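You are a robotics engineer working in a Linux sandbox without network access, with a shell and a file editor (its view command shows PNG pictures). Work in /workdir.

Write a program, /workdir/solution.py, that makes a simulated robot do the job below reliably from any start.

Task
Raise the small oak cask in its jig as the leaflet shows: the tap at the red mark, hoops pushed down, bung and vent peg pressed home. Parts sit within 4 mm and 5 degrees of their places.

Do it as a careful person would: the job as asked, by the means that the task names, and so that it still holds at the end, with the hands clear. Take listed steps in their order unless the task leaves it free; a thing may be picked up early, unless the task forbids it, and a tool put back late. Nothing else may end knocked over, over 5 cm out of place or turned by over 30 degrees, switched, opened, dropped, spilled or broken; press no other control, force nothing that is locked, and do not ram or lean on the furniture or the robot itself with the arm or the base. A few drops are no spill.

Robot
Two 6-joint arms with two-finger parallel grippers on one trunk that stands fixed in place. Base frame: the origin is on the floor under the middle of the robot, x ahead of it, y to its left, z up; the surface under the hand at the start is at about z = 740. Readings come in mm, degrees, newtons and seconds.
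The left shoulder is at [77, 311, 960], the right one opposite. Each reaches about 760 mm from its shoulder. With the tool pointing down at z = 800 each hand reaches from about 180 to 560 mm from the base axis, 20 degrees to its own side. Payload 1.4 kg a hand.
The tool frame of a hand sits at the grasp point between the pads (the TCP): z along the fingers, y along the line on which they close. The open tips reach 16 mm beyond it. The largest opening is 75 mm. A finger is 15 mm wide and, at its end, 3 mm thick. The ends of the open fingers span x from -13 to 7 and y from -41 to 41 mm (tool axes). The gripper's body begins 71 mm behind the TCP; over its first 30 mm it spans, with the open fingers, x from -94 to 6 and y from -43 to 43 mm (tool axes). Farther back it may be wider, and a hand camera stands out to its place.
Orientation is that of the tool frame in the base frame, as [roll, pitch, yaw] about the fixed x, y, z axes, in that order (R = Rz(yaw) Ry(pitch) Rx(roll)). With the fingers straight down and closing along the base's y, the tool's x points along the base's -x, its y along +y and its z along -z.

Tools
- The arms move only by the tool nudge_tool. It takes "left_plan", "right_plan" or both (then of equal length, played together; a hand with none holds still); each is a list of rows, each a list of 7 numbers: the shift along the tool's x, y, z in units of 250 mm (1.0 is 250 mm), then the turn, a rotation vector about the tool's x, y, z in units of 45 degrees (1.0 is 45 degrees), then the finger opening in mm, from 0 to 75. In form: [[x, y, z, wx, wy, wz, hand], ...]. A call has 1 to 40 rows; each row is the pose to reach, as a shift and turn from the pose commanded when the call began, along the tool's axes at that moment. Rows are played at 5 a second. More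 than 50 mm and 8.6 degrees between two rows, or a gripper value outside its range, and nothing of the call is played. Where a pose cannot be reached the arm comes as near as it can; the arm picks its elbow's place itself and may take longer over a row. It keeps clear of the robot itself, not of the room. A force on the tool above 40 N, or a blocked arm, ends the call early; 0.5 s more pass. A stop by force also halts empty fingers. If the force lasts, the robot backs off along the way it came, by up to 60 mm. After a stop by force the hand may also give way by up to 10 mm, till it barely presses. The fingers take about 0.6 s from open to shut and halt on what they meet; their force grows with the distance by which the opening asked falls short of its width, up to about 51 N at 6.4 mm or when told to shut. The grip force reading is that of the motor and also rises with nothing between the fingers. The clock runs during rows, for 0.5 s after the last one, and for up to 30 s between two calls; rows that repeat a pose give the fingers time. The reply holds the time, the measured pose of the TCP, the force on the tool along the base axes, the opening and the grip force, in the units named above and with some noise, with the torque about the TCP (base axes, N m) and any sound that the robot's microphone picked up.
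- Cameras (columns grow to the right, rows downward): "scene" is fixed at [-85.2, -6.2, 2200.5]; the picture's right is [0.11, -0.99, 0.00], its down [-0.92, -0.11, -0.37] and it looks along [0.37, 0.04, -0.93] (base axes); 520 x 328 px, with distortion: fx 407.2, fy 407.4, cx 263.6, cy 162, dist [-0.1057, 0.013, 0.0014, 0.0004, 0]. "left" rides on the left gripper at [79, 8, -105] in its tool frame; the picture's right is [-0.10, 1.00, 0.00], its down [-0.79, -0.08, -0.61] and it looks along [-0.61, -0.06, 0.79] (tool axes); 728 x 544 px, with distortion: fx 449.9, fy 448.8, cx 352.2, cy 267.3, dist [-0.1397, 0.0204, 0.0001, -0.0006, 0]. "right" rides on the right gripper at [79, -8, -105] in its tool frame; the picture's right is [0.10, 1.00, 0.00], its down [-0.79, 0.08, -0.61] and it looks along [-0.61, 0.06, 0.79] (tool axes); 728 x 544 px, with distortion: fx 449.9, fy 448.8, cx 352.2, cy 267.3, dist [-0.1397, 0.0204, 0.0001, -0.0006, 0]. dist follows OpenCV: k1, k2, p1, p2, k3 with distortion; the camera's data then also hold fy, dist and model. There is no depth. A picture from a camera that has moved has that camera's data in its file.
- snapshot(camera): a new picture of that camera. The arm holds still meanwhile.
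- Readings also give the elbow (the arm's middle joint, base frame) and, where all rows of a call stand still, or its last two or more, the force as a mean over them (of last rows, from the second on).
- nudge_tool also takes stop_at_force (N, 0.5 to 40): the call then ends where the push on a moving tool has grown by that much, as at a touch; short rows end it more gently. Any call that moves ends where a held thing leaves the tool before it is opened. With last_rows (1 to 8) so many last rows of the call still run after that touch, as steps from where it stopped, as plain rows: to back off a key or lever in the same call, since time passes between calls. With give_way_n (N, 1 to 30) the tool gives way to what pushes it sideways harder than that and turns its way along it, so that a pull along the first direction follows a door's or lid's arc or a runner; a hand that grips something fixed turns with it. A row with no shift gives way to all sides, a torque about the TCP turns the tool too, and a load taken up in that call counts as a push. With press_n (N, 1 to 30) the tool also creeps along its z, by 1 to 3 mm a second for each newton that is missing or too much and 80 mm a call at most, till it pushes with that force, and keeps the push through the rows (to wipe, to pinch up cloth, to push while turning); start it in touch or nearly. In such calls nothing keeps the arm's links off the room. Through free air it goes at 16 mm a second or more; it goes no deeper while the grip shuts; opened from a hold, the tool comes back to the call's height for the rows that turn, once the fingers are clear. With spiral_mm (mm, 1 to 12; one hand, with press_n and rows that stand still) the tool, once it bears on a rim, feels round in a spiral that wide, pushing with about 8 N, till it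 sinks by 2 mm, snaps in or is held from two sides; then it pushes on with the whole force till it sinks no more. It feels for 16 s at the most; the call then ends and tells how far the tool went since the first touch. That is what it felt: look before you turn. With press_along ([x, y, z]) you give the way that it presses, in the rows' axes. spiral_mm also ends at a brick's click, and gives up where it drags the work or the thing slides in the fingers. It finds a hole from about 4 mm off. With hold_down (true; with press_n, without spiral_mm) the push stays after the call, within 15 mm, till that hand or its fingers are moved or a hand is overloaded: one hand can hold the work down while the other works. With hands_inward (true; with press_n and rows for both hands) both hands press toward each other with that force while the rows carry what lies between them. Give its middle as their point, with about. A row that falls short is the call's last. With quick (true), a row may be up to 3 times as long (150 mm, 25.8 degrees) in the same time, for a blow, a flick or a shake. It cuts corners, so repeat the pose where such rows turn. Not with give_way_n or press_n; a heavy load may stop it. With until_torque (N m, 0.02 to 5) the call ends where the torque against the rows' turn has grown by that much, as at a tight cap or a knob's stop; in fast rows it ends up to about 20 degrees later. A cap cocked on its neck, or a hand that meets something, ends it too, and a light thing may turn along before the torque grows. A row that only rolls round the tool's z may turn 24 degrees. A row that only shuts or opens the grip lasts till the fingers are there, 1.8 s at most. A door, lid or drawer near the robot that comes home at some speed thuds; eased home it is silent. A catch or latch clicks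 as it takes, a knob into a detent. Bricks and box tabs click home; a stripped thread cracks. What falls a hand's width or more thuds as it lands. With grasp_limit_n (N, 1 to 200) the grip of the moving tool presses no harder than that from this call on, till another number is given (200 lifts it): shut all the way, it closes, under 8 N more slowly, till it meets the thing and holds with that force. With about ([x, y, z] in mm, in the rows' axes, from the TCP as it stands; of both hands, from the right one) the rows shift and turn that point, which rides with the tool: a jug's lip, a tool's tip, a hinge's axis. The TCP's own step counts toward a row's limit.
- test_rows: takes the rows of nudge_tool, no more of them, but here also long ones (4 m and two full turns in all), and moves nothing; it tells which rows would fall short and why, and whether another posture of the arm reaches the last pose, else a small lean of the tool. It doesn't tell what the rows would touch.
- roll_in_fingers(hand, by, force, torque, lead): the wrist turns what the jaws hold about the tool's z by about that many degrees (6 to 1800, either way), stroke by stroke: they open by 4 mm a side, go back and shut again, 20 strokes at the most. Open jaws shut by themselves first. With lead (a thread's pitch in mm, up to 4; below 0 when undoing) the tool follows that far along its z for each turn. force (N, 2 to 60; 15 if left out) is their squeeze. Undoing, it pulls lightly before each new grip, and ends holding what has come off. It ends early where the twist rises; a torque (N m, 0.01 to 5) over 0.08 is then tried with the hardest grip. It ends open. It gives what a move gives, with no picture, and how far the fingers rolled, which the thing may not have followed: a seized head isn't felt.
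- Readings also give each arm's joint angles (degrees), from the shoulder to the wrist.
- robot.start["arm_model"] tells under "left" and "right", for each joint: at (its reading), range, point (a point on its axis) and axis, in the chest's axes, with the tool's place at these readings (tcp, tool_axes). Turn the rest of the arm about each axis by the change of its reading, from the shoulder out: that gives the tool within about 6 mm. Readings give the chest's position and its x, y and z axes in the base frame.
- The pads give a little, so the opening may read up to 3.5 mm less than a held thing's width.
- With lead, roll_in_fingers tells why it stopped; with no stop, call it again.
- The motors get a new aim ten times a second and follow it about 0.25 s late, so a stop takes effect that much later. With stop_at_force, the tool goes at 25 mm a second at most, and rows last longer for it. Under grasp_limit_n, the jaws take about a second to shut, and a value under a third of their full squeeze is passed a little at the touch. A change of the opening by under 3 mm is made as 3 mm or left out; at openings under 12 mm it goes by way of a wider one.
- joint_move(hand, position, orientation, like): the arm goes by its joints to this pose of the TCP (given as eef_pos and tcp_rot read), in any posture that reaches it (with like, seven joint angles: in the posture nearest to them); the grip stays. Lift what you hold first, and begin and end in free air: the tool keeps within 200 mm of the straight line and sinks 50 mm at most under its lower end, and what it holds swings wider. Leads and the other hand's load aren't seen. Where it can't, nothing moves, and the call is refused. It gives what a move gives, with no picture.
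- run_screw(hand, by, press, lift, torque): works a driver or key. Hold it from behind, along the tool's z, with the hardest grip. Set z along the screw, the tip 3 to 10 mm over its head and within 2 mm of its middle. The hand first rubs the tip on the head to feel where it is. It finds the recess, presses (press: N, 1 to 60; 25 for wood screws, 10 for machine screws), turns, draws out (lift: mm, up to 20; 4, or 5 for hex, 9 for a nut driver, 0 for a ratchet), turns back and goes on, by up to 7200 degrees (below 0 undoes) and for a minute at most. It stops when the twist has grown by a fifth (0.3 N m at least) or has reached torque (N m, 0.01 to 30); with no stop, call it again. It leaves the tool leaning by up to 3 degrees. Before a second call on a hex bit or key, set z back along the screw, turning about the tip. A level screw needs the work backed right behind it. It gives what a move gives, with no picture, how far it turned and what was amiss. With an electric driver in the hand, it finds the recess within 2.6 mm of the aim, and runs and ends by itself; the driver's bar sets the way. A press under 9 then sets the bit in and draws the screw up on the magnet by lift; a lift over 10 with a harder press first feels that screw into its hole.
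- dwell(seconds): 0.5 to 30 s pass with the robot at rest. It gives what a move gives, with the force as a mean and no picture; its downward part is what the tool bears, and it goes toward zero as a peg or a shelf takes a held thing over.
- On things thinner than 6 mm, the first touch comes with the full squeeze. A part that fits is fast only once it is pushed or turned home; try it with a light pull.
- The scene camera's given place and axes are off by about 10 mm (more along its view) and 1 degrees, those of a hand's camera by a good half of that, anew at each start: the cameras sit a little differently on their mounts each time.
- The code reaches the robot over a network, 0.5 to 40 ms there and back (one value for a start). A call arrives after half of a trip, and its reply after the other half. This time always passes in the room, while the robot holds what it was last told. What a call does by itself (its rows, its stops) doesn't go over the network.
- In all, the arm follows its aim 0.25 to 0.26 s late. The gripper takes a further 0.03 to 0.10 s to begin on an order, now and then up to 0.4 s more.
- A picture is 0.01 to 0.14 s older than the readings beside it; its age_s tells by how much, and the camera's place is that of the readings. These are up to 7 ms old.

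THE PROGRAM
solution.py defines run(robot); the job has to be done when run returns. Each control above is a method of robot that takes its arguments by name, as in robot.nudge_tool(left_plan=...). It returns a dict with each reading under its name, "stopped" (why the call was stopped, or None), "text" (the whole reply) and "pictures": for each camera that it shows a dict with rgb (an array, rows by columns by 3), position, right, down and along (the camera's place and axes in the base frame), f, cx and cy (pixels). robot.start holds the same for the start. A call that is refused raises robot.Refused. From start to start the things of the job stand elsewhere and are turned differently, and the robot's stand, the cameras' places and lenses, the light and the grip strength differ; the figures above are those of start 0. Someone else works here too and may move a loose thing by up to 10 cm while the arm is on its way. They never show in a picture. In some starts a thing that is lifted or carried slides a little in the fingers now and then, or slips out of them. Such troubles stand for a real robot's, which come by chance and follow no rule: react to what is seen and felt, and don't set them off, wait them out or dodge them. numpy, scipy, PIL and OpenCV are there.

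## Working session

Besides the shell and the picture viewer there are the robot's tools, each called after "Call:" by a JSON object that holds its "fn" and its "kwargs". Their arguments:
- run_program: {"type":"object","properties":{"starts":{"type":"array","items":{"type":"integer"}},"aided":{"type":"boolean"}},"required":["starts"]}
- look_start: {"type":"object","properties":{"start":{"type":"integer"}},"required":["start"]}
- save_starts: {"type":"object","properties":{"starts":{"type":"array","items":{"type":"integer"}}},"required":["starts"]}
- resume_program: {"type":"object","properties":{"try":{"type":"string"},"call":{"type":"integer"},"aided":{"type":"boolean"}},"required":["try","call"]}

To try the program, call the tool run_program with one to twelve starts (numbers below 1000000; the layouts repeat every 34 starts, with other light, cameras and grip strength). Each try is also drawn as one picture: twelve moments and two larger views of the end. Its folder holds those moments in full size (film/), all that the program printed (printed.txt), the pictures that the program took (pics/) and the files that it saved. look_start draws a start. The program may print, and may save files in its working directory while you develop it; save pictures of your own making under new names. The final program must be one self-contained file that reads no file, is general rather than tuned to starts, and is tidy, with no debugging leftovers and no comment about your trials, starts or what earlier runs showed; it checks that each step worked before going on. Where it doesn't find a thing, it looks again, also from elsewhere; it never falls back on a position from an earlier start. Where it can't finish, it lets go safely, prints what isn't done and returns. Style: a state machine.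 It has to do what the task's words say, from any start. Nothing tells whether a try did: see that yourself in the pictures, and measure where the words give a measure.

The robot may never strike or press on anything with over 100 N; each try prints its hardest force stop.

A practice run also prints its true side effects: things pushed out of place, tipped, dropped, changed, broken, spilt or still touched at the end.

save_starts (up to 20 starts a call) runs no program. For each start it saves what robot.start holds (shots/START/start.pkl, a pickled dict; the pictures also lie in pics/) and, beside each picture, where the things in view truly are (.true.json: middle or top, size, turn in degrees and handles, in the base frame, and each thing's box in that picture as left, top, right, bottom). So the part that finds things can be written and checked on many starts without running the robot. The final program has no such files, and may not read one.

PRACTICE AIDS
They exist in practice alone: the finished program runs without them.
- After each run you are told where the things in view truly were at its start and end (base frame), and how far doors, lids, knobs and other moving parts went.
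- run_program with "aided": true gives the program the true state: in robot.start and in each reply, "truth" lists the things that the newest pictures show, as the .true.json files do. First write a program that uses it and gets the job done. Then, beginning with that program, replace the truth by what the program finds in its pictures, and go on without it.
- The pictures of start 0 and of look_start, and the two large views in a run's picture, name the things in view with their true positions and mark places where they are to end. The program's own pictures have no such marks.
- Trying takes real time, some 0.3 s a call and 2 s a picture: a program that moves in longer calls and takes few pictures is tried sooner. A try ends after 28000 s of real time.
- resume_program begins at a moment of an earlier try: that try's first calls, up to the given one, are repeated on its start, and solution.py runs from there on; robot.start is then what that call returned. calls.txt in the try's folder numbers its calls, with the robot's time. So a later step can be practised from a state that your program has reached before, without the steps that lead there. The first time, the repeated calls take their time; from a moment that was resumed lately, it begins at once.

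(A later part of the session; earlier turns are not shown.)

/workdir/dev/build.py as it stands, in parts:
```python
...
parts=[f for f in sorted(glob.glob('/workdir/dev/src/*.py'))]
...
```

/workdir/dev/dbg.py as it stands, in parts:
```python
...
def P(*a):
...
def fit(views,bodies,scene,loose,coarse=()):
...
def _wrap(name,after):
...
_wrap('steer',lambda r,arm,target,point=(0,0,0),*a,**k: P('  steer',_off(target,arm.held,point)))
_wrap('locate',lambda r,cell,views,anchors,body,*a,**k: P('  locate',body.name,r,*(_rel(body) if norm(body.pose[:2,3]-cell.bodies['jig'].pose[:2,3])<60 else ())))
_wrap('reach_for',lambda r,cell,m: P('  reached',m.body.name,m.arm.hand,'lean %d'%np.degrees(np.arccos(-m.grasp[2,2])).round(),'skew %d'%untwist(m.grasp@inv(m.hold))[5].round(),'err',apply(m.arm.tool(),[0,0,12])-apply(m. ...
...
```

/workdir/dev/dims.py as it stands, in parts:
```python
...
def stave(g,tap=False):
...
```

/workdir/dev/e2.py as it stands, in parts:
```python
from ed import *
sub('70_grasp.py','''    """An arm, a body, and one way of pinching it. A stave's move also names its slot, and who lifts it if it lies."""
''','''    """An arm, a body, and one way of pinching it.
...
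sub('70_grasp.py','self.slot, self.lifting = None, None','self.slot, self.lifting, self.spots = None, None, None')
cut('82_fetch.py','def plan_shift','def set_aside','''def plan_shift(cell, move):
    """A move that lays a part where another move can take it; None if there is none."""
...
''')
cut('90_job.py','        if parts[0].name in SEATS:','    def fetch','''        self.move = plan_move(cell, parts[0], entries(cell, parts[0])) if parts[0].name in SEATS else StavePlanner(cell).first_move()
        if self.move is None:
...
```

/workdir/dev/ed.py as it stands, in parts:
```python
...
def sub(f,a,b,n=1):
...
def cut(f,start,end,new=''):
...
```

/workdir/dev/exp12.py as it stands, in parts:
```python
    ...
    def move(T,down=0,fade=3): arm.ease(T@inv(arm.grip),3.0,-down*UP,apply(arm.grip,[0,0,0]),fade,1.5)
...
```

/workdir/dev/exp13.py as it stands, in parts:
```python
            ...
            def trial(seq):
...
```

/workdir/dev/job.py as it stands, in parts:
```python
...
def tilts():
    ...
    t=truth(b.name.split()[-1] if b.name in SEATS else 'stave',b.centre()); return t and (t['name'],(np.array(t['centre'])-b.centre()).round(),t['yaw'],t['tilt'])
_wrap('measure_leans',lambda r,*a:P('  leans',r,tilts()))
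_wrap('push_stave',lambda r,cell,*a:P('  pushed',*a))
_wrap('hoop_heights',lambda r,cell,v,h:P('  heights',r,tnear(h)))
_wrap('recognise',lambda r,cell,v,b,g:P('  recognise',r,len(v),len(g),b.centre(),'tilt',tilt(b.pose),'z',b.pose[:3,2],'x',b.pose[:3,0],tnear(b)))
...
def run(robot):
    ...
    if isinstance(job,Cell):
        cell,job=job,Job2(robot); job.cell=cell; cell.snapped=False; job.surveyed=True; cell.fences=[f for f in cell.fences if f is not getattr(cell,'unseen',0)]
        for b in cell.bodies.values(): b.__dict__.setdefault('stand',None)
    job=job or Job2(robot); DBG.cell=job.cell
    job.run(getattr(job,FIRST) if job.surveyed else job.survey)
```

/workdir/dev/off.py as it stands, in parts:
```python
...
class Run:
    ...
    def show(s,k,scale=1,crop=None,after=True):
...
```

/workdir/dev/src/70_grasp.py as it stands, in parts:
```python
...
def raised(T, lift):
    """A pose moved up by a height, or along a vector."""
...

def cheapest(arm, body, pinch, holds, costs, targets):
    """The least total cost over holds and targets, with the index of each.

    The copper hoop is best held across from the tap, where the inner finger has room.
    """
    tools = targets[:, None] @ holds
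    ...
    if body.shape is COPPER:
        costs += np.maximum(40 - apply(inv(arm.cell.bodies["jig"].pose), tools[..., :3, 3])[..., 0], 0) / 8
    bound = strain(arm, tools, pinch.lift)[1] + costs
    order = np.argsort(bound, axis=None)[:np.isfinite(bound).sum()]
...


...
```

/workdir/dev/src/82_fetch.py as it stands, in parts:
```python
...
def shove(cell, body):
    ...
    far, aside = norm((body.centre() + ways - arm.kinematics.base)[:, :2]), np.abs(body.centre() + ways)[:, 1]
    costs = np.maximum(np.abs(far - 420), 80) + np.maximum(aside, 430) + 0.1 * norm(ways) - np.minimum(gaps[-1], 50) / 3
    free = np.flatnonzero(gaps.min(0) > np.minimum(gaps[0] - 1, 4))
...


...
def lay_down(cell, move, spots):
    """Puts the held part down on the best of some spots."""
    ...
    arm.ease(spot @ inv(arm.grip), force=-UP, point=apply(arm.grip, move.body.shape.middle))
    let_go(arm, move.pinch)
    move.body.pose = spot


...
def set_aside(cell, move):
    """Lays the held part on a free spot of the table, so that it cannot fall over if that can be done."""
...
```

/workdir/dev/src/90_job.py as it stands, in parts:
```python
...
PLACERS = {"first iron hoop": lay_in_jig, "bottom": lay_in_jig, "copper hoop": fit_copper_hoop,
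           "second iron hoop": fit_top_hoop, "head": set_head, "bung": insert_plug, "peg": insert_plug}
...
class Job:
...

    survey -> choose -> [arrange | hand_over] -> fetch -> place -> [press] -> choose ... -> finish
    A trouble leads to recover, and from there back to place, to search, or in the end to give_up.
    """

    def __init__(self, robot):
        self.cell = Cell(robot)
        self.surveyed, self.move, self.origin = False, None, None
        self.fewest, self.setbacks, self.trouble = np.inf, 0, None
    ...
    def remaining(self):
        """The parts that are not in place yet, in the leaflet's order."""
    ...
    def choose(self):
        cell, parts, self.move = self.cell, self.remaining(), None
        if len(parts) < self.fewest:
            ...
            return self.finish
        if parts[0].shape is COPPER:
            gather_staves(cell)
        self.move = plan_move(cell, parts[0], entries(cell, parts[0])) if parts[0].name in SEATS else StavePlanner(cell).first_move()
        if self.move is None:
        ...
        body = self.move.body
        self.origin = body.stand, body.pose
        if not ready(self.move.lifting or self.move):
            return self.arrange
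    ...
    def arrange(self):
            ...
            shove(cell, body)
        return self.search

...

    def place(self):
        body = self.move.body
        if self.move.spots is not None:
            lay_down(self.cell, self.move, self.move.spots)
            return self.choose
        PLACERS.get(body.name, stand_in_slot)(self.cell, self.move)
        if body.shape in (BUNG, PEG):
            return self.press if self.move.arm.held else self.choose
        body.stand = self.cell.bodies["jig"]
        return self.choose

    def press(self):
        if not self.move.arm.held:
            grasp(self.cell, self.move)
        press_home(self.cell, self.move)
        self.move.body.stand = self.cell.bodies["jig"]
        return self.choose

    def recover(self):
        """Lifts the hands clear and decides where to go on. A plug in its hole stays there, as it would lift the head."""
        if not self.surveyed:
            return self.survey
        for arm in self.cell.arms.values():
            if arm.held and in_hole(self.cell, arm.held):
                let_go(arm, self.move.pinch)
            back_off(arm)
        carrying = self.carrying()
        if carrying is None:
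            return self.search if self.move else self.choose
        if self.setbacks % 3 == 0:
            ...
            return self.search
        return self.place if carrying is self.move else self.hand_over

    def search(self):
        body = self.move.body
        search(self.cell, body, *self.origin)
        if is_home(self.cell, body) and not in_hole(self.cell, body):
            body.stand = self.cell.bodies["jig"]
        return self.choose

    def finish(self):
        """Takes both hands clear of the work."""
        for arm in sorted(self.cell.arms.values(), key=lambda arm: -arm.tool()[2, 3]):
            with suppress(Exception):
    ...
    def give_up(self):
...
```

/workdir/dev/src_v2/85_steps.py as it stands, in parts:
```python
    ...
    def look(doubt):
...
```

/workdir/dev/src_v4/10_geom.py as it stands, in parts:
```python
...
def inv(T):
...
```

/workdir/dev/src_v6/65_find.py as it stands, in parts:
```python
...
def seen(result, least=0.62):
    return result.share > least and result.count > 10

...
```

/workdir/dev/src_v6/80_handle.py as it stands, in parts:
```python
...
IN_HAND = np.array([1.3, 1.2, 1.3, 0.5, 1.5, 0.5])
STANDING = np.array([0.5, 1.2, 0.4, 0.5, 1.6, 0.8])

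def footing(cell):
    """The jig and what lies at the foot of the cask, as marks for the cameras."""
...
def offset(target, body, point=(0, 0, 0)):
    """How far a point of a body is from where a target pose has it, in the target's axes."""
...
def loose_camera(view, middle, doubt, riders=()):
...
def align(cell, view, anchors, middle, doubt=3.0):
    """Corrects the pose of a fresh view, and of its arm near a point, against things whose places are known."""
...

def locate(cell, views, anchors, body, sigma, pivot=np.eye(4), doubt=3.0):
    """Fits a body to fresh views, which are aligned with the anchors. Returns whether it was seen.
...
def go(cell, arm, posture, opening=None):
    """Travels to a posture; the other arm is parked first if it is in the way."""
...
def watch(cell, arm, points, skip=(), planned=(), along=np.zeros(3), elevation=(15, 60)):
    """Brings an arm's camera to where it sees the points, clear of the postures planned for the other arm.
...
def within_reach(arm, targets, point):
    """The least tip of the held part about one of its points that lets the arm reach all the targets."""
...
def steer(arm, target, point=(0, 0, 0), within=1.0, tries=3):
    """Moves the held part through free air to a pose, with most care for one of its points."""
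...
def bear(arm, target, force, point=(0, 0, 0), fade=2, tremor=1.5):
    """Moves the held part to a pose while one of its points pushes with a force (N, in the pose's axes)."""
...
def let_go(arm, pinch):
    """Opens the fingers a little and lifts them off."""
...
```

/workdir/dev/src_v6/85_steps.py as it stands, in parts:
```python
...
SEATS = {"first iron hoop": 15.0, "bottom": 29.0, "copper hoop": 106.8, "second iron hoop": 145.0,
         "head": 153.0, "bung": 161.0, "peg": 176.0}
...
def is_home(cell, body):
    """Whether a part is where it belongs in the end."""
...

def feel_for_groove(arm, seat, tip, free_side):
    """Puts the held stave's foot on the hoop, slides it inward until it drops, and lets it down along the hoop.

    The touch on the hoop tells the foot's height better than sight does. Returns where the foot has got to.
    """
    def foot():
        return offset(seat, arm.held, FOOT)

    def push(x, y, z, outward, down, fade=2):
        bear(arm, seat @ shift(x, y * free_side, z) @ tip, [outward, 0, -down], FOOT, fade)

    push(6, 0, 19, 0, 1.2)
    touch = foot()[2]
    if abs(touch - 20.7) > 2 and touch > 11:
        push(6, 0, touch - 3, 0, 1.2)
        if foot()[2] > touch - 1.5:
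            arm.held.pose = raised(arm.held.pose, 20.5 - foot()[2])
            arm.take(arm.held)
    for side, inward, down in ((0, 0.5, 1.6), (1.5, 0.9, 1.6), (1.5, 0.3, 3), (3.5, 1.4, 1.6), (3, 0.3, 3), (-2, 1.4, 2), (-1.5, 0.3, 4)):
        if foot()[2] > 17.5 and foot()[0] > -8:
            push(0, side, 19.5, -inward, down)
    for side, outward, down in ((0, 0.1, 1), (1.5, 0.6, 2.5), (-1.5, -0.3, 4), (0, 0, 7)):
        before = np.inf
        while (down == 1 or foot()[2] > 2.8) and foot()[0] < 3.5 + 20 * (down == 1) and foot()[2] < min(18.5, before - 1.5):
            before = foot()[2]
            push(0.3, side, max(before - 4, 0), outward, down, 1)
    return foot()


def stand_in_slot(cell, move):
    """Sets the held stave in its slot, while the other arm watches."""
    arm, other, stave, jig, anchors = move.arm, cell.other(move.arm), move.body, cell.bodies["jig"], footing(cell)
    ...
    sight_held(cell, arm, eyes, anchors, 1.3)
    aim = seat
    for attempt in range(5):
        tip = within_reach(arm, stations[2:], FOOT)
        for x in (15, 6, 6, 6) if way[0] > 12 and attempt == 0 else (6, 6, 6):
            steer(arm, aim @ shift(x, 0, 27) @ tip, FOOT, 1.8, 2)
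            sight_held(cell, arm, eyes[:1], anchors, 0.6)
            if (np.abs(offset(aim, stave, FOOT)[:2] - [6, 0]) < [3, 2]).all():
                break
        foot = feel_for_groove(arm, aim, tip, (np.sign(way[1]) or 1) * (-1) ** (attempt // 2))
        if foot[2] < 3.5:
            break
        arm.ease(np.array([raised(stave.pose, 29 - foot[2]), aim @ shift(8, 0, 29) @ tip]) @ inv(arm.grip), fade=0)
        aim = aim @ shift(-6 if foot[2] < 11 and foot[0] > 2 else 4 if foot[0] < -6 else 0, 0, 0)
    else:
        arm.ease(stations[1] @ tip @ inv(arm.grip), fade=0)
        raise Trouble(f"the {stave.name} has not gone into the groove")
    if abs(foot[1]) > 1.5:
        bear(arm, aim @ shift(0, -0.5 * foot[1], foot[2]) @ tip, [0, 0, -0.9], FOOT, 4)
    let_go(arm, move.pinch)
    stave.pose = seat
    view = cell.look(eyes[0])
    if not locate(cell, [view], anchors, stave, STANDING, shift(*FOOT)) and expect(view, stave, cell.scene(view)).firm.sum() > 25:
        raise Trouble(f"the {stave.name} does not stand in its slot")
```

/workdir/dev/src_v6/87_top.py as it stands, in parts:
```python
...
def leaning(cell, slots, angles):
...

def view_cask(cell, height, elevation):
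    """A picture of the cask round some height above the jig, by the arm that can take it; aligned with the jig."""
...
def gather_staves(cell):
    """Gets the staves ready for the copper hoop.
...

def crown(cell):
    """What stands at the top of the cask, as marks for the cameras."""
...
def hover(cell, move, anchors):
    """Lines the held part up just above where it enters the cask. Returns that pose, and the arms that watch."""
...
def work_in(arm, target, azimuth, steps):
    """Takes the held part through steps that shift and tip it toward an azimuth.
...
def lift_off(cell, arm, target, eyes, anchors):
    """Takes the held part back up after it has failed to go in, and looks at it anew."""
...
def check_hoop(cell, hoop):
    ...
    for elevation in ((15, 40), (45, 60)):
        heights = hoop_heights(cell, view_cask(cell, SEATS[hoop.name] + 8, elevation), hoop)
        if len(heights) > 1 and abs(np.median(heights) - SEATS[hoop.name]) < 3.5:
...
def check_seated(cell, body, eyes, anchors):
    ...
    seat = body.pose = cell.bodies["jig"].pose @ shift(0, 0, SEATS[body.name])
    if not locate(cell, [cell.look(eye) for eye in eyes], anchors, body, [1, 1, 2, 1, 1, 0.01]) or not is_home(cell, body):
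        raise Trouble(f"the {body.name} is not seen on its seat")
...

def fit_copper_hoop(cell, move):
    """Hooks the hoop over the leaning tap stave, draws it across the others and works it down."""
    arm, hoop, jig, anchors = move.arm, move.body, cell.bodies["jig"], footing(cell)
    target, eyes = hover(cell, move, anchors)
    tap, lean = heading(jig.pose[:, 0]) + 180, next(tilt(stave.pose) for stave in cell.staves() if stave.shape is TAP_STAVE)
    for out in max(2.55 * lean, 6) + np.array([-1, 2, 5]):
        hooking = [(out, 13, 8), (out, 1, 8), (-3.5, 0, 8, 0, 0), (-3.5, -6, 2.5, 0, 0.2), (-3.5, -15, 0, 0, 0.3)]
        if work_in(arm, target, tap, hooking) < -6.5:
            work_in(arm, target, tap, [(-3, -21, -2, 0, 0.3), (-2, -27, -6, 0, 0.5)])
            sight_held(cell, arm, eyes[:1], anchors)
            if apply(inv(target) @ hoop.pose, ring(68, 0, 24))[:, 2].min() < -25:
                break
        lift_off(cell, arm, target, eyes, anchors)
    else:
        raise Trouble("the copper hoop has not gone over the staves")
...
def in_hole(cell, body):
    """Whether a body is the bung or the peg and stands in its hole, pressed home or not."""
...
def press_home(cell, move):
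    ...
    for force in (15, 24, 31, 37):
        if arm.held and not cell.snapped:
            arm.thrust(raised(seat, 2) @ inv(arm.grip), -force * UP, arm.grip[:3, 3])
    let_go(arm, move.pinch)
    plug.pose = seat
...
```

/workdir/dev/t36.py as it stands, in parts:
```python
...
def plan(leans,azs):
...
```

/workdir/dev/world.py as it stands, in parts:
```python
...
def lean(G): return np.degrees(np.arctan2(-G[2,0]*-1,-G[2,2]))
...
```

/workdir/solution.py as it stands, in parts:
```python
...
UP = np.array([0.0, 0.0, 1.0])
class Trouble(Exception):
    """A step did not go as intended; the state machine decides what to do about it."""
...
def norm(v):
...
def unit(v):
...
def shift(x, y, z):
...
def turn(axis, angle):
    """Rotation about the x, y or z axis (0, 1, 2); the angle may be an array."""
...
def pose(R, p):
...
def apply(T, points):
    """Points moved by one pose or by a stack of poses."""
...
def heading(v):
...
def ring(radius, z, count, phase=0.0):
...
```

```bash
cd /workdir/dev; cat > e3.py <<'E'
from ed import *
sub('82_fetch.py','np.maximum(np.abs(far - 420), 80)','np.maximum(np.abs(far - 360), 40)')
# locate / sight_held
cut('80_handle.py','def locate','def go(','''def locate(cell, views, anchors, body, sigma, pivot=np.eye(4), doubt=3.0, wider=3.0):
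    """Fits a body to fresh views, which are aligned with the anchors. Returns how well it fits; None if it is not seen.

    A poor fit is tried again with a wider sigma. If it stays poor, the body keeps its pose.
    """
    middle, anchors = body.centre(), [anchor for anchor in anchors if anchor is not body]
    for view in views:
        align(cell, view, anchors, middle, doubt)
    trials = [(0.45, None, {thing: thing.pose for thing in (body, *views)})]
    for freedom, handicap in ((1.0, 0.0), (wider, 0.07)):
        loose = Loose(body, np.multiply(freedom, sigma), pivot)
        cameras = [loose_camera(view, middle, doubt) for view in views if anchors]
        result = fit(views, [*anchors, body], cell.scene, [loose, *cameras], [loose])[body]
        trials.append((result.overall - handicap, result, {thing: thing.pose for thing in (body, *views)}))
        for thing, at in trials[0][2].items():
            thing.pose = at
        if result.overall > 0.8:
            break
    _, result, poses = max(trials, key=lambda trial: trial[0])
    for thing, at in poses.items():
        thing.pose = at
    for view in views:
        align(cell, view, [], middle)
    for arm in cell.arms.values():
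        if arm.held is body:
            arm.take(body)
        arm.carry()
    return result


def sight_held(cell, arm, eyes, anchors, doubt=1.0):
    """Corrects where an arm's load is, from the cameras of some arms.

    A load can slide far only in the plane of the pads, and the other arm's camera alone tells little else.
    """
    sigma = doubt * IN_HAND * np.where(SLIDING | (arm in eyes), 1, 0.3)
    views = [cell.look(eye) for eye in eyes]
    return locate(cell, views, anchors, arm.held, sigma, inv(arm.grip) @ shift(0, 0, 10), wider=1 + 2 * SLIDING)


''')
sub('80_handle.py','STANDING = ','SLIDING = np.array([True, False, True, False, True, False])\nSTANDING = ')
# groove
cut('85_steps.py','def feel_for_groove','def stand_in_slot','''def feel_for_groove(arm, seat, tip, free_side):
    """Puts the held stave's foot on the hoop, slides it inward until it drops, and lets it down along the hoop.

    The touch on the hoop tells the foot's height better than sight does. Returns where the foot has got to.
    """
    def foot():
        return offset(seat, arm.held, FOOT)

    def push(x, y, z, outward, down, fade=2):
        bear(arm, seat @ shift(x, y * free_side, z) @ tip, [outward, 0, -down], FOOT, fade)

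    push(6, 0, 19, 0, 1.2)
    touch = foot()[2]
    if abs(touch - 20.7) > 2 and touch > 11:
        push(6, 0, touch - 3, 0, 1.2)
        if foot()[2] > touch - 1.5:
            seat = raised(seat, foot()[2] - 20.5)
    for side, inward, down in ((0, 0.5, 1.6), (1.5, 0.9, 1.6), (1.5, 0.3, 3), (3.5, 1.4, 1.6), (3, 0.3, 3), (-2, 1.4, 2), (-1.5, 0.3, 4)):
        if foot()[2] > 17.5 and foot()[0] > -8:
            push(0, side, 19.5, -inward, down)
    for side, outward, down in ((0, 0.1, 1), (1.5, 0.6, 2.5), (-1.5, -0.3, 4), (0, 0, 7)):
        before = np.inf
        while (down == 1 or foot()[2] > 2.8) and foot()[0] < 3.5 + 20 * (down == 1) and foot()[2] < min(18.5, before - 1.5):
            before = foot()[2]
            push(0.3, side, max(before - 4, 0), outward, down, 1)
    return foot(), seat


''')
cut('85_steps.py','    aim = seat\n',None,'''    aim = seat
    for attempt in range(5):
        tip = within_reach(arm, stations[2:], FOOT)
        for x in (15, 6, 6, 6) if way[0] > 12 and attempt == 0 else (6, 6, 6):
            steer(arm, aim @ shift(x, 0, 27) @ tip, FOOT, 1.8, 2)
            sight_held(cell, arm, eyes if attempt else eyes[:1], anchors, 0.6)
            if (np.abs(offset(aim, stave, FOOT)[:2] - [6, 0]) < [3, 2]).all():
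                break
        foot, felt = feel_for_groove(arm, aim, tip, (np.sign(way[1]) or 1) * (-1) ** (attempt // 2))
        if foot[2] < 3.5:
            break
        arm.ease(np.array([raised(stave.pose, 29 - foot[2]), felt @ shift(8, 0, 29) @ tip]) @ inv(arm.grip), fade=0)
        outside, inside = foot[2] < 11 and foot[0] > 2, foot[2] > 17 and foot[0] < 3
        aim = aim @ shift(5 * int(inside) - 6 * int(outside), 0, 0)
    else:
        arm.ease(stations[1] @ tip @ inv(arm.grip), fade=0)
        raise Trouble(f"the {stave.name} has not gone into the groove")
    if abs(foot[1]) > 1.5:
        bear(arm, felt @ shift(0, -0.5 * foot[1], foot[2]) @ tip, [0, 0, -0.9], FOOT, 4)
    let_go(arm, move.pinch)
    stave.pose = seat
    return seen(locate(cell, [cell.look(eyes[0])], anchors, stave, STANDING, shift(*FOOT)))
''')
sub('85_steps.py','''    """Sets the held stave in its slot, while the other arm watches."""''','''    """Sets the held stave in its slot, while the other arm watches. Returns whether it is clearly seen to stand there."""''')
sub('85_steps.py','''    The touch on the hoop tells the foot's height better than sight does. Returns where the foot has got to.
''','''    The touch on the hoop tells the seat's height better than sight does. Returns the foot's offset and the seat as felt.
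''')
sub('65_find.py','    return result.share > least and result.count > 10','    return result is not None and result.share > least and result.count > 10')
# top
cut('87_top.py','def view_cask','def crown','''def view_cask(cell, marks, elevation):
    """A picture of some points of the cask (jig frame), by the nearest free arm that can take it; aligned with the jig."""
    jig = cell.bodies["jig"]
    for arm in sorted(cell.arms.values(), key=lambda arm: norm(arm.tool()[:2, 3] - jig.pose[:2, 3])):
        if not arm.held and watch(cell, arm, apply(jig.pose, np.r_[marks, ring(110, 14, 4, 45)]), elevation=elevation):
            return align(cell, cell.look(arm), footing(cell), apply(jig.pose, marks.mean(0)))
    raise Trouble("no camera can get a view of the cask")


def rim_lines(cell, view):
    """For each slot, the outward lean at which the bright line of a stave's rim shows best, and how clearly it does."""
    angles, (a, r) = np.arange(-2, 8, 0.2), grid(np.radians(np.linspace(-13, 13, 7)), [58.8, 54.3, 63.8])
    rims = apply(leaning(cell, np.arange(10)[:, None], angles), np.c_[r * np.cos(a), r * np.sin(a), 150 + 0 * r])
    pixels, shown = view.shows(rims.reshape(-1, len(r), 3))
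    light, shown = [each.reshape(10, len(angles), 7, 3) for each in (sample(view.light()[1], pixels).mean(-1), shown)]
    ridge = np.sort((light[..., 0] - light[..., 1:].max(-1)) * shown.all(-1), -1)[..., -4]
    return np.maximum(angles[ridge.argmax(1)], 0), ridge.max(1)


def measure_leans(cell):
    """Gives the staves in the jig the leans that their rims show. Returns those whose rims are not to be seen."""
    unseen = {slot_of(cell, stave): stave for stave in cell.staves() if stave.stand is cell.bodies["jig"]}
    for elevation in ((45, 85), (65, 88), (30, 48)):
        if unseen:
            with suppress(Trouble):
                marks = apply(SLOTS[list(unseen)], ring(72, 152, 24)[[-1, 1]]).reshape(-1, 3)
                leans, clarity = rim_lines(cell, view_cask(cell, marks, elevation))
                for slot in set(np.flatnonzero(clarity > 0.2)) & set(unseen):
                    unseen.pop(slot).pose = leaning(cell, slot, leans[slot])
    return list(unseen.values())


''')
sub('87_top.py','view_cask(cell, SEATS[hoop.name] + 8, elevation)','view_cask(cell, ring(75, SEATS[hoop.name] + 8, 12), elevation)')
cut('87_top.py','def fit_copper_hoop','    let_go(arm, move.pinch)\n    for stave','''def fit_copper_hoop(cell, move):
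    """Hooks the hoop over the staves that lean out, draws it across the others and works it down."""
    arm, hoop, jig, anchors = move.arm, move.body, cell.bodies["jig"], footing(cell)
    target, eyes = hover(cell, move, anchors)
    azimuth, hooked, drawn = plan_hooking(cell)
    work_in(arm, raised(target, hooked), azimuth, [(0, 13, 8), (0, 1, 8)])
    over = work_in(arm, raised(target, drawn), azimuth, [(-1.5, 0, 8, 0, 0), (-1.5, -6, 2.5, 0, 0.2), (-1.5, -15, 0, 0, 0.3)]) < -6.5
    if over:
        work_in(arm, target, heading(target[:3, 3] - arm.tool()[:3, 3]), [(-3, -21, -2, 0, 0.3), (-2, -27, -6, 0, 0.5)])
        sight_held(cell, arm, eyes[:1], anchors)
    if not over or apply(inv(target) @ hoop.pose, ring(68, 0, 24))[:, 2].min() > -25:
        lift_off(cell, arm, target, eyes, anchors)
        raise Trouble("the copper hoop has not gone over the staves")
''')
sub('70_grasp.py','def cheapest(','''def plan_hooking(cell):
    """The azimuth toward which the copper hoop is best hooked over the leaning staves.

    With it come the hoop's shifts from the cask's axis that leave most room: hooked, and drawn across.
    """
    tops = np.concatenate([apply(stave.pose, ring(61, 150, 21)[[-1, 0, 1]]) for stave in cell.staves()])
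    tops, plans = (tops - cell.bodies["jig"].pose[:3, 3]) * [1, 1, 0], []
    shifts = np.stack(grid(np.arange(-17, 18), np.arange(-17, 18), [0]), -1)
    for azimuth in range(0, 360, 9):
        toward = np.cos(np.radians(heading(tops) - azimuth))
        spans = [cdist(shifts, points).max(1) for points in (tops[toward > -0.05], np.where(toward[:, None] > 0.3, 61 * unit(tops), tops))]
        least = [span.min() for span in spans]
        plans.append((max(least) + 0.2 * sum(least), azimuth, *(shifts[span.argmin()] for span in spans)))
    return min(plans, key=lambda plan: plan[0])[1:]


def cheapest(''')
sub('70_grasp.py','''    The copper hoop is best held across from the tap, where the inner finger has room.
''','''    The copper hoop is best held across from where it is hooked, so that the inner finger has room.
''')
sub('70_grasp.py','''        costs += np.maximum(40 - apply(inv(arm.cell.bodies["jig"].pose), tools[..., :3, 3])[..., 0], 0) / 8
''','''        costs += np.maximum(40 + (tools - targets[:, None])[..., :3, 3] @ turn(2, plan_hooking(arm.cell)[0])[:3, 0], 0) / 8
''')
sub('87_top.py','''        if arm.held and not cell.snapped:
            arm.thrust(raised(seat, 2) @ inv(arm.grip), -force * UP, arm.grip[:3, 3])
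''','''        if arm.held and in_hole(cell, plug) and not cell.snapped:
            arm.thrust(raised(seat, 2) @ inv(arm.grip), -force * UP, arm.grip[:3, 3])
    if not cell.snapped and not in_hole(cell, plug):
        raise Trouble(f"the {plug.name} has left its hole under the push")
''')
sub('87_top.py','''    if not locate(cell, [cell.look(eye) for eye in eyes], anchors, body, [1, 1, 2, 1, 1, 0.01]) or not is_home(cell, body):''','''    if not seen(locate(cell, [cell.look(eye) for eye in eyes], anchors, body, [1, 1, 2, 1, 1, 0.01]), 0.5) or not is_home(cell, body):''')
# job
sub('90_job.py','''    survey -> choose -> [arrange | hand_over] -> fetch -> place -> [press] -> choose ... -> finish
    A trouble leads to recover, and from there back to place, to search, or in the end to give_up.
''','''    survey -> choose -> [arrange | hand_over] -> fetch -> place -> [inspect | press] -> choose ... -> finish
    A trouble leads to recover, and from there back to the step, to search, or in the end to give_up.
''')
sub('90_job.py','self.surveyed, self.move, self.origin = False, None, None','self.surveyed, self.move, self.origins = False, None, {}')
sub('90_job.py','cell, parts, self.move = self.cell, self.remaining(), None','cell, parts, self.move, self.origins = self.cell, self.remaining(), None, {}')
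sub('90_job.py','''        if parts[0].shape is COPPER:
            gather_staves(cell)
''','')
sub('90_job.py','        self.origin = body.stand, body.pose\n','        self.origins[body] = body.stand, body.pose\n')
cut('90_job.py','    def place(self)','    def press','''    def place(self):
        cell, body, jig = self.cell, self.move.body, self.cell.bodies["jig"]
        if self.move.spots is not None:
            lay_down(cell, self.move, self.move.spots)
            return self.choose
        if body.name not in SEATS:
            clear, body.stand = stand_in_slot(cell, self.move), jig
            return self.choose if clear and self.remaining()[0].shape is not COPPER else self.inspect
        PLACERS[body.name](cell, self.move)
        if body.shape in (BUNG, PEG):
            return self.press if self.move.arm.held else self.choose
        body.stand = jig
        return self.choose

    def inspect(self):
        """Looks whether all staves in the jig still stand, and how they lean."""
        carrying = self.carrying()
        if carrying:
            self.cell.park(carrying.arm)
        missing = measure_leans(self.cell)
        if not missing:
            return self.place if carrying else self.choose
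        if carrying:
            set_aside(self.cell, carrying)
        self.origins = {stave: (stave.stand, stave.pose) for stave in missing}
        return self.search

''')
sub('90_job.py','return self.search if self.move else self.choose','return self.search')
sub('90_job.py','''        return self.place if carrying is self.move else self.hand_over
''','''        if carrying is not self.move:
            return self.hand_over
        return self.inspect if carrying.body.shape is COPPER else self.place
''')
cut('90_job.py','    def search(self)','    def finish','''    def search(self):
        """Finds the parts that may have left the origins noted for them."""
        for body, origin in list(self.origins.items()):
            search(self.cell, body, *origin)
            if is_home(self.cell, body) and not in_hole(self.cell, body):
                body.stand = self.cell.bodies["jig"]
            del self.origins[body]
        return self.choose

''')
s=open('job.py').read()
s=s.replace("""_wrap('measure_leans',lambda r,*a:P('  leans',r,tilts()))
_wrap('push_stave',lambda r,cell,*a:P('  pushed',*a))
""","""_wrap('rim_lines',lambda r,*a:P('  leans',r[0],tilts(),'clarity',(r[1]*10).round()))
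_ph=plan_hooking
def plan_hooking(cell):
    r=_ph(cell)
    if _sys._getframe(1).f_code.co_name=='fit_copper_hoop': P('  hooking slot %.1f'%((r[0]-180)%360/36),*r[1:])
    return r
""").replace("cell.snapped=False; job.surveyed=True;","cell.snapped=False; job.surveyed=True;").replace("DBG.cell=job.cell\n","DBG.cell=job.cell; job.origins={}\n")
open('job.py','w').write(s)
s=open('dbg.py').read().replace("P('  locate',body.name,r,","P('  locate',body.name,r and '%.2f/%.2f/%d'%(r.share,r.faint,r.count),"); open('dbg.py','w').write(s)
s=open('st.sh').read().replace('|pushed','|laid|leans|hooking'); open('st.sh','w').write(s)
E
python e3.py; grep -h -B3 -E "DONE (head|bung|peg)" ../runs/04[5-7]*/log.txt | grep -E "locate \[" | sed -E 's/.*(head|bung|peg) ([0-9.\/]+) \[.*/\1 \2/' | tr '\n' ';'; python build.py dbg.py job.py; grep -n "hooking\|def plan_hooking" ../solution.py | head
```

```text
head 0.97/0.83/63;bung 0.96/0.89/69;head 0.97/0.81/64;head 0.97/0.81/71;bung 0.95/0.87/71;head 0.98/0.86/70;peg 0.41/0.00/9;head 0.98/0.77/69;2870 lines
1545:def plan_hooking(cell):
1569:        costs += np.maximum(40 + (tools - targets[:, None])[..., :3, 3] @ turn(2, plan_hooking(arm.cell)[0])[:3, 0], 0) / 8
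2350:    azimuth, hooked, drawn = plan_hooking(cell)
2826:_ph=plan_hooking
2827:def plan_hooking(cell):
2829:    if _sys._getframe(1).f_code.co_name=='fit_copper_hoop': P('  hooking slot %.1f'%((r[0]-180)%360/36),*r[1:])
```

```bash
cd /workdir/dev; ls; wc -l src/*; cat st.sh lg.sh; cat build.py
```

```text
ba1.py
ba2.py
ba3.py
ba4.py
bafinger.py
build.py
ck.py
core.py
dbg.py
dims.py
e1.py
e2.py
e3.py
ed.py
edge0.py
errm.py
errm2.py
exp1.py
exp10.py
exp11.py
exp12.py
exp13.py
exp14.py
exp15.py
exp16.py
exp17.py
exp18.py
exp2.py
exp3.py
exp4.py
exp5.py
exp6.py
exp7.py
exp8.py
exp9.py
f1.py
f2.py
f3.py
fake.py
jigs.pkl
job.py
lay.py
lg.sh
lib0.py
off.py
shapes0.py
sheet.py
show.py
src
src_v1
src_v2
src_v3
src_v4
src_v5
src_v6
st.sh
surv.py
t1.py
t10.py
t11.py
t12.py
t13.py
t14.py
t15.py
t16.py
t17.py
t18.py
t19.py
t2.py
t20.py
t21.py
t22.py
t23.py
t24.py
t25.py
t26.py
t27.py
t28.py
t29.py
t3.py
t30.py
t31.py
t32.py
t33.py
t34.py
t35.py
t36.py
t4.py
t5.py
t6.py
t7.py
t8.py
t9.py
tc1.pkl
tc2.pkl
tc3.pkl
top.py
vis0.py
world.py
x1.py
   112 src/10_geom.py
   144 src/20_kin.py
   155 src/30_shape.py
    23 src/35_parts.py
    51 src/36_parts.py
   300 src/40_sight.py
   312 src/50_arm.py
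   178 src/60_cell.py
   122 src/65_find.py
    65 src/67_survey.py
   205 src/70_grasp.py
   124 src/75_plan.py
   245 src/80_handle.py
    88 src/82_fetch.py
   108 src/85_steps.py
   211 src/87_top.py
    97 src/89_search.py
   171 src/90_job.py
  2711 total
#!/bin/bash
# st.sh run : troubles and states other than the plain ones
for r in "$@"; do echo == $r; grep -E "STATE|TROUBLE|END|thrust|REPLY|recognise|stand |shoved|laid|leans|hooking" /workdir/runs/$r/log.txt | grep -v -E "STATE (fetch|recover|survey|finish|press)" | sed -E 's/^\[([0-9]+) [0-9]+s [0-9]+s\] +/\1 /; s/(first|second) rack stave [0-9]/st/g; s/ +/ /g; s/\[ /[/g; s/ \]/]/g; s/array//g' | cut -c1-170; done
#!/bin/bash
# lg.sh run from to : compact log between call numbers
awk -v a=$2 -v b=$3 '{n=substr($1,2)+0; if(n>=a&&n<=b)print}' /workdir/runs/$1/log.txt | grep -v -E "${4:- fit#|CKPT}" | sed -E 's/^\[([0-9]+) [0-9]+s [0-9]+s\] +/\1 /; s/(first|second) rack stave [0-9]/st/g; s/ +/ /g; s/\[ /[/g; s/ \]/]/g' | cut -c1-${5:-150}
import glob,sys,os
parts=[f for f in sorted(glob.glob('/workdir/dev/src/*.py'))]
s=''.join(open(f).read() for f in parts)
for x in sys.argv[1:]: s+='\n\n'+open('/workdir/dev/'+x).read()
compile(s,'solution.py','exec'); open('/workdir/solution.py','w').write(s); print(len(s.splitlines()),'lines')
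```

```bash
cd /workdir/dev; cat src/90_job* src/89_search*
```

```text
# ---------------------------------------------------------------- the job

PLACERS = {"first iron hoop": lay_in_jig, "bottom": lay_in_jig, "copper hoop": fit_copper_hoop,
           "second iron hoop": fit_top_hoop, "head": set_head, "bung": insert_plug, "peg": insert_plug}
PATIENCE = 7


class Job:
    """The state machine. Each state is a method that does one step and returns the next state.

    survey -> choose -> [arrange | hand_over] -> fetch -> place -> [inspect | press] -> choose ... -> finish
    A trouble leads to recover, and from there back to the step, to search, or in the end to give_up.
    """

    def __init__(self, robot):
        self.cell = Cell(robot)
        self.surveyed, self.move, self.origins = False, None, {}
        self.fewest, self.setbacks, self.trouble = np.inf, 0, None

    def run(self, state):
        while state:
            try:
                state = state()
            except Exception as trouble:
                self.trouble, self.setbacks = trouble, self.setbacks + 1
                print(f"{state.__name__}: {trouble}")
                state = self.recover if self.setbacks < PATIENCE else self.give_up

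    def remaining(self):
        """The parts that are not in place yet, in the leaflet's order."""
        parts = [self.cell.bodies[name] for name in SEATS]
        return [part for part in parts[:2] + self.cell.staves() + parts[2:] if part.stand is not self.cell.bodies["jig"]]

    def carrying(self):
        """The move whose arm has the part in its fingers, if any."""
        moves = filter(None, [self.move, self.move and self.move.lifting])
        return next((move for move in moves if move.arm.held), None)

    def survey(self):
        with self.cell.wary():
            survey(self.cell)
        self.surveyed = True
        return self.choose

    def choose(self):
        cell, parts, self.move, self.origins = self.cell, self.remaining(), None, {}
        if len(parts) < self.fewest:
            self.fewest, self.setbacks = len(parts), 0
        if not parts:
            return self.finish
        self.move = plan_move(cell, parts[0], entries(cell, parts[0])) if parts[0].name in SEATS else StavePlanner(cell).first_move()
        if self.move is None:
            raise Trouble(f"no arm can put the {parts[0].name} in its place")
        body = self.move.body
        self.origins[body] = body.stand, body.pose
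        if not ready(self.move.lifting or self.move):
            return self.arrange
        if in_hole(cell, body):
            return self.press
        return self.hand_over if self.move.lifting else self.fetch

    def arrange(self):
        """Turns, shifts or shoves a part that cannot be taken as it lies."""
        cell, body = self.cell, self.move.body
        self.setbacks += 1
        if self.setbacks > PATIENCE:
            raise Trouble(f"the {body.name} cannot be brought within reach")
        turning = body.shape is BOTTOM and plan_turn(cell, body, entries(cell, body))
        if turning:
            square_up(cell, turning)
            return self.choose
        shifting = plan_shift(cell, self.move.lifting or self.move)
        if shifting:
            self.move = shifting
            return self.fetch
        if body.centre()[2] < TABLE + 50:
            shove(cell, body)
        return self.search

    def hand_over(self):
        """Has the other arm pick up a lying stave and hold it out upright."""
        if not self.carrying():
            pick(self.cell, self.move.lifting)
        offer(self.cell, self.move)
        return self.fetch

    def fetch(self):
        pick(self.cell, self.move)
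        return self.place

    def place(self):
        cell, body, jig = self.cell, self.move.body, self.cell.bodies["jig"]
        if self.move.spots is not None:
            lay_down(cell, self.move, self.move.spots)
            return self.choose
        if body.name not in SEATS:
            clear, body.stand = stand_in_slot(cell, self.move), jig
            return self.choose if clear and self.remaining()[0].shape is not COPPER else self.inspect
        PLACERS[body.name](cell, self.move)
        if body.shape in (BUNG, PEG):
            return self.press if self.move.arm.held else self.choose
        body.stand = jig
        return self.choose

    def inspect(self):
        """Looks whether all staves in the jig still stand, and how they lean."""
        carrying = self.carrying()
        if carrying:
            self.cell.park(carrying.arm)
        missing = measure_leans(self.cell)
        if not missing:
            return self.place if carrying else self.choose
        if carrying:
            set_aside(self.cell, carrying)
        self.origins = {stave: (stave.stand, stave.pose) for stave in missing}
        return self.search

    def press(self):
        if not self.move.arm.held:
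            grasp(self.cell, self.move)
        press_home(self.cell, self.move)
        self.move.body.stand = self.cell.bodies["jig"]
        return self.choose

    def recover(self):
        """Lifts the hands clear and decides where to go on. A plug in its hole stays there, as it would lift the head."""
        if not self.surveyed:
            return self.survey
        for arm in self.cell.arms.values():
            if arm.held and in_hole(self.cell, arm.held):
                let_go(arm, self.move.pinch)
            back_off(arm)
        carrying = self.carrying()
        if carrying is None:
            return self.search
        if self.setbacks % 3 == 0:
            set_aside(self.cell, carrying)
            return self.search
        if carrying is not self.move:
            return self.hand_over
        return self.inspect if carrying.body.shape is COPPER else self.place

    def search(self):
        """Finds the parts that may have left the origins noted for them."""
        for body, origin in list(self.origins.items()):
            search(self.cell, body, *origin)
            if is_home(self.cell, body) and not in_hole(self.cell, body):
                body.stand = self.cell.bodies["jig"]
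            del self.origins[body]
        return self.choose

    def finish(self):
        """Takes both hands clear of the work."""
        for arm in sorted(self.cell.arms.values(), key=lambda arm: -arm.tool()[2, 3]):
            with suppress(Exception):
                self.cell.park(arm)

    def give_up(self):
        if self.carrying():
            with suppress(Exception):
                set_aside(self.cell, self.carrying())
        undone = ", ".join(part.name for part in self.remaining()) if self.surveyed else "all parts"
        print(f"Giving up: {self.trouble}. Not in place: {undone}.")
        return self.finish


def run(robot):
    job = Job(robot)
    job.run(job.survey)


# ---------------------------------------------------------------- finding a lost part

SEATED, FLAT, PROPPED = [1.5, 1.5, 1.5, 1, 1, 2], [5, 5, 1, 1, 1, 6], [5, 5, 6, 7, 7, 6]


def follow_stand(cell, views, stand):
    """Checks that a rack or the tray is where it was, or finds where it has been moved with all that sits in it."""
    seats = {body: inv(stand.pose) @ body.pose for body in cell.group(stand)}

    def put(at):
        for body, seat in seats.items():
            body.pose = at @ seat

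    moved = candidates(views, stand.shape, heading(stand.pose[:, 0]) + np.arange(-60, 61, 4), stand.pose[:2, 3], (130, 130), 4)
    trials = [(0, stand.pose)]
    for at in [stand.pose] + [at for at, _ in moved]:
        put(at)
        result = refine(cell, views, stand, [4, 4, 0.3, 0.08, 0.08, 3], [body for body in seats if body is not stand])
        trials.append((seen(result) * (result.share + np.mean(result.riders)), stand.pose))
    put(max(trials, key=lambda trial: trial[0])[1])


def fallen(views, body, middle, reach, count):
    """Guesses at where a part lies, on the table or propped on something low, each with its doubt."""
    guesses = []
    for roll, pitch in FALLEN.get(body.shape, [(0, 0)]):
        rest = resting(body.shape, roll, pitch)
        yaws, turns = (range(0, 180, 6), [0, 180]) if pitch else ([0], range(0, 180, 36) if body.shape is BOTTOM else [0])
        for at, _ in candidates(views, body.shape, yaws, middle[:2], reach, count, rest):
            for each in at @ inv(rest) @ turn(2, turns) @ rest:
                guesses += [(each, FLAT), (raised(each, 7), PROPPED)]
    return guesses


def recognise(cell, views, body, guesses):
    """Gives a part the pose that fits best, starting from some guesses. Returns whether it is seen at all."""
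    best, least = None, 0.55
    with cell.without(body):
        for at, sigma in guesses:
            trial = Body(body.name, body.shape, at)
            result = refine(cell, views, trial, sigma, pivot=inv(at) @ shift(*trial.centre()))
            merit = result.overall - 0.03 * (sigma is PROPPED)
            astray = apply(trial.pose, body.shape.corners)[:, 2].min() < TABLE - 5 or trial.centre()[0] < TABLE_EDGE
            known = any(norm(other.centre() - trial.centre()) < 6 for other in cell.bodies.values())
            if seen(result) and merit > least and not astray and not known:
                best, least = trial.pose, merit
    body.pose = body.pose if best is None else best
    return best is not None


def look_over(cell, body, spots):
    """Pictures of some spots from above, with the known things masked that look like the part."""
    views = []
    for arm in cell.arms.values():
        views += filter(None, (look_down(cell, arm, spot) for spot in spots if cell.nearest(spot) is arm))
        cell.park(arm)
    alike = [other for other in cell.bodies.values() if other is not body and other.shape in (STAVE, TAP_STAVE, body.shape)]
    for view in views:
        view.cover(apply(other.pose, other.shape.corners) for other in alike)
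    return views


def look_closely(cell, body):
    """Pictures of a part from two sides."""
    arm, views = cell.nearest(body.centre()), []
    for along in 3 * ring(1, 0, 4, heading(body.centre() - arm.kinematics.base) + 45)[:2]:
        if watch(cell, arm, apply(body.pose, body.shape.skin()[:16]), [body], along=along, elevation=(35, 65)):
            views.append(cell.look(arm))
    return views


def search(cell, body, stand, origin):
    """Finds a part again: where it was last, back at its origin, moved along with its stand, or fallen."""
    last, middle, views = body.pose, body.centre(), []
    rounds = [(middle + ring(80, 0, 3), (middle, (200, 200))), (middle + ring(220, 0, 6, 30), (middle, (380, 380))),
              ([np.array(spot) for sweep in SWEEPS for spots in sweep.values() for spot in spots], WHOLE_TABLE)]
    for spots, region in rounds:
        body.pose, body.stand = origin, stand
        for arm in sorted(cell.arms.values(), key=lambda arm: -arm.tool()[2, 3]):
            cell.park(arm)
        with cell.wary():
            views += look_over(cell, body, spots)
        if stand not in (None, cell.bodies["jig"]):
            follow_stand(cell, views, stand)
        origin = body.pose
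        guesses = [(origin, SEATED), (origin, PROPPED), (last, SEATED), (last, PROPPED)] + fallen(views, body, *region, 2)
        if recognise(cell, views, body, guesses):
            if norm(body.centre() - apply(origin, body.shape.middle)) < 6 and tilt(inv(origin) @ body.pose) < 6:
                return
            body.stand = None
            views += look_closely(cell, body)
            if recognise(cell, views, body, [(body.pose, SEATED)] + fallen(views, body, body.centre(), (30, 30), 1)):
                return
    body.pose, body.stand = origin, None
    raise Trouble(f"the {body.name} cannot be found")
```

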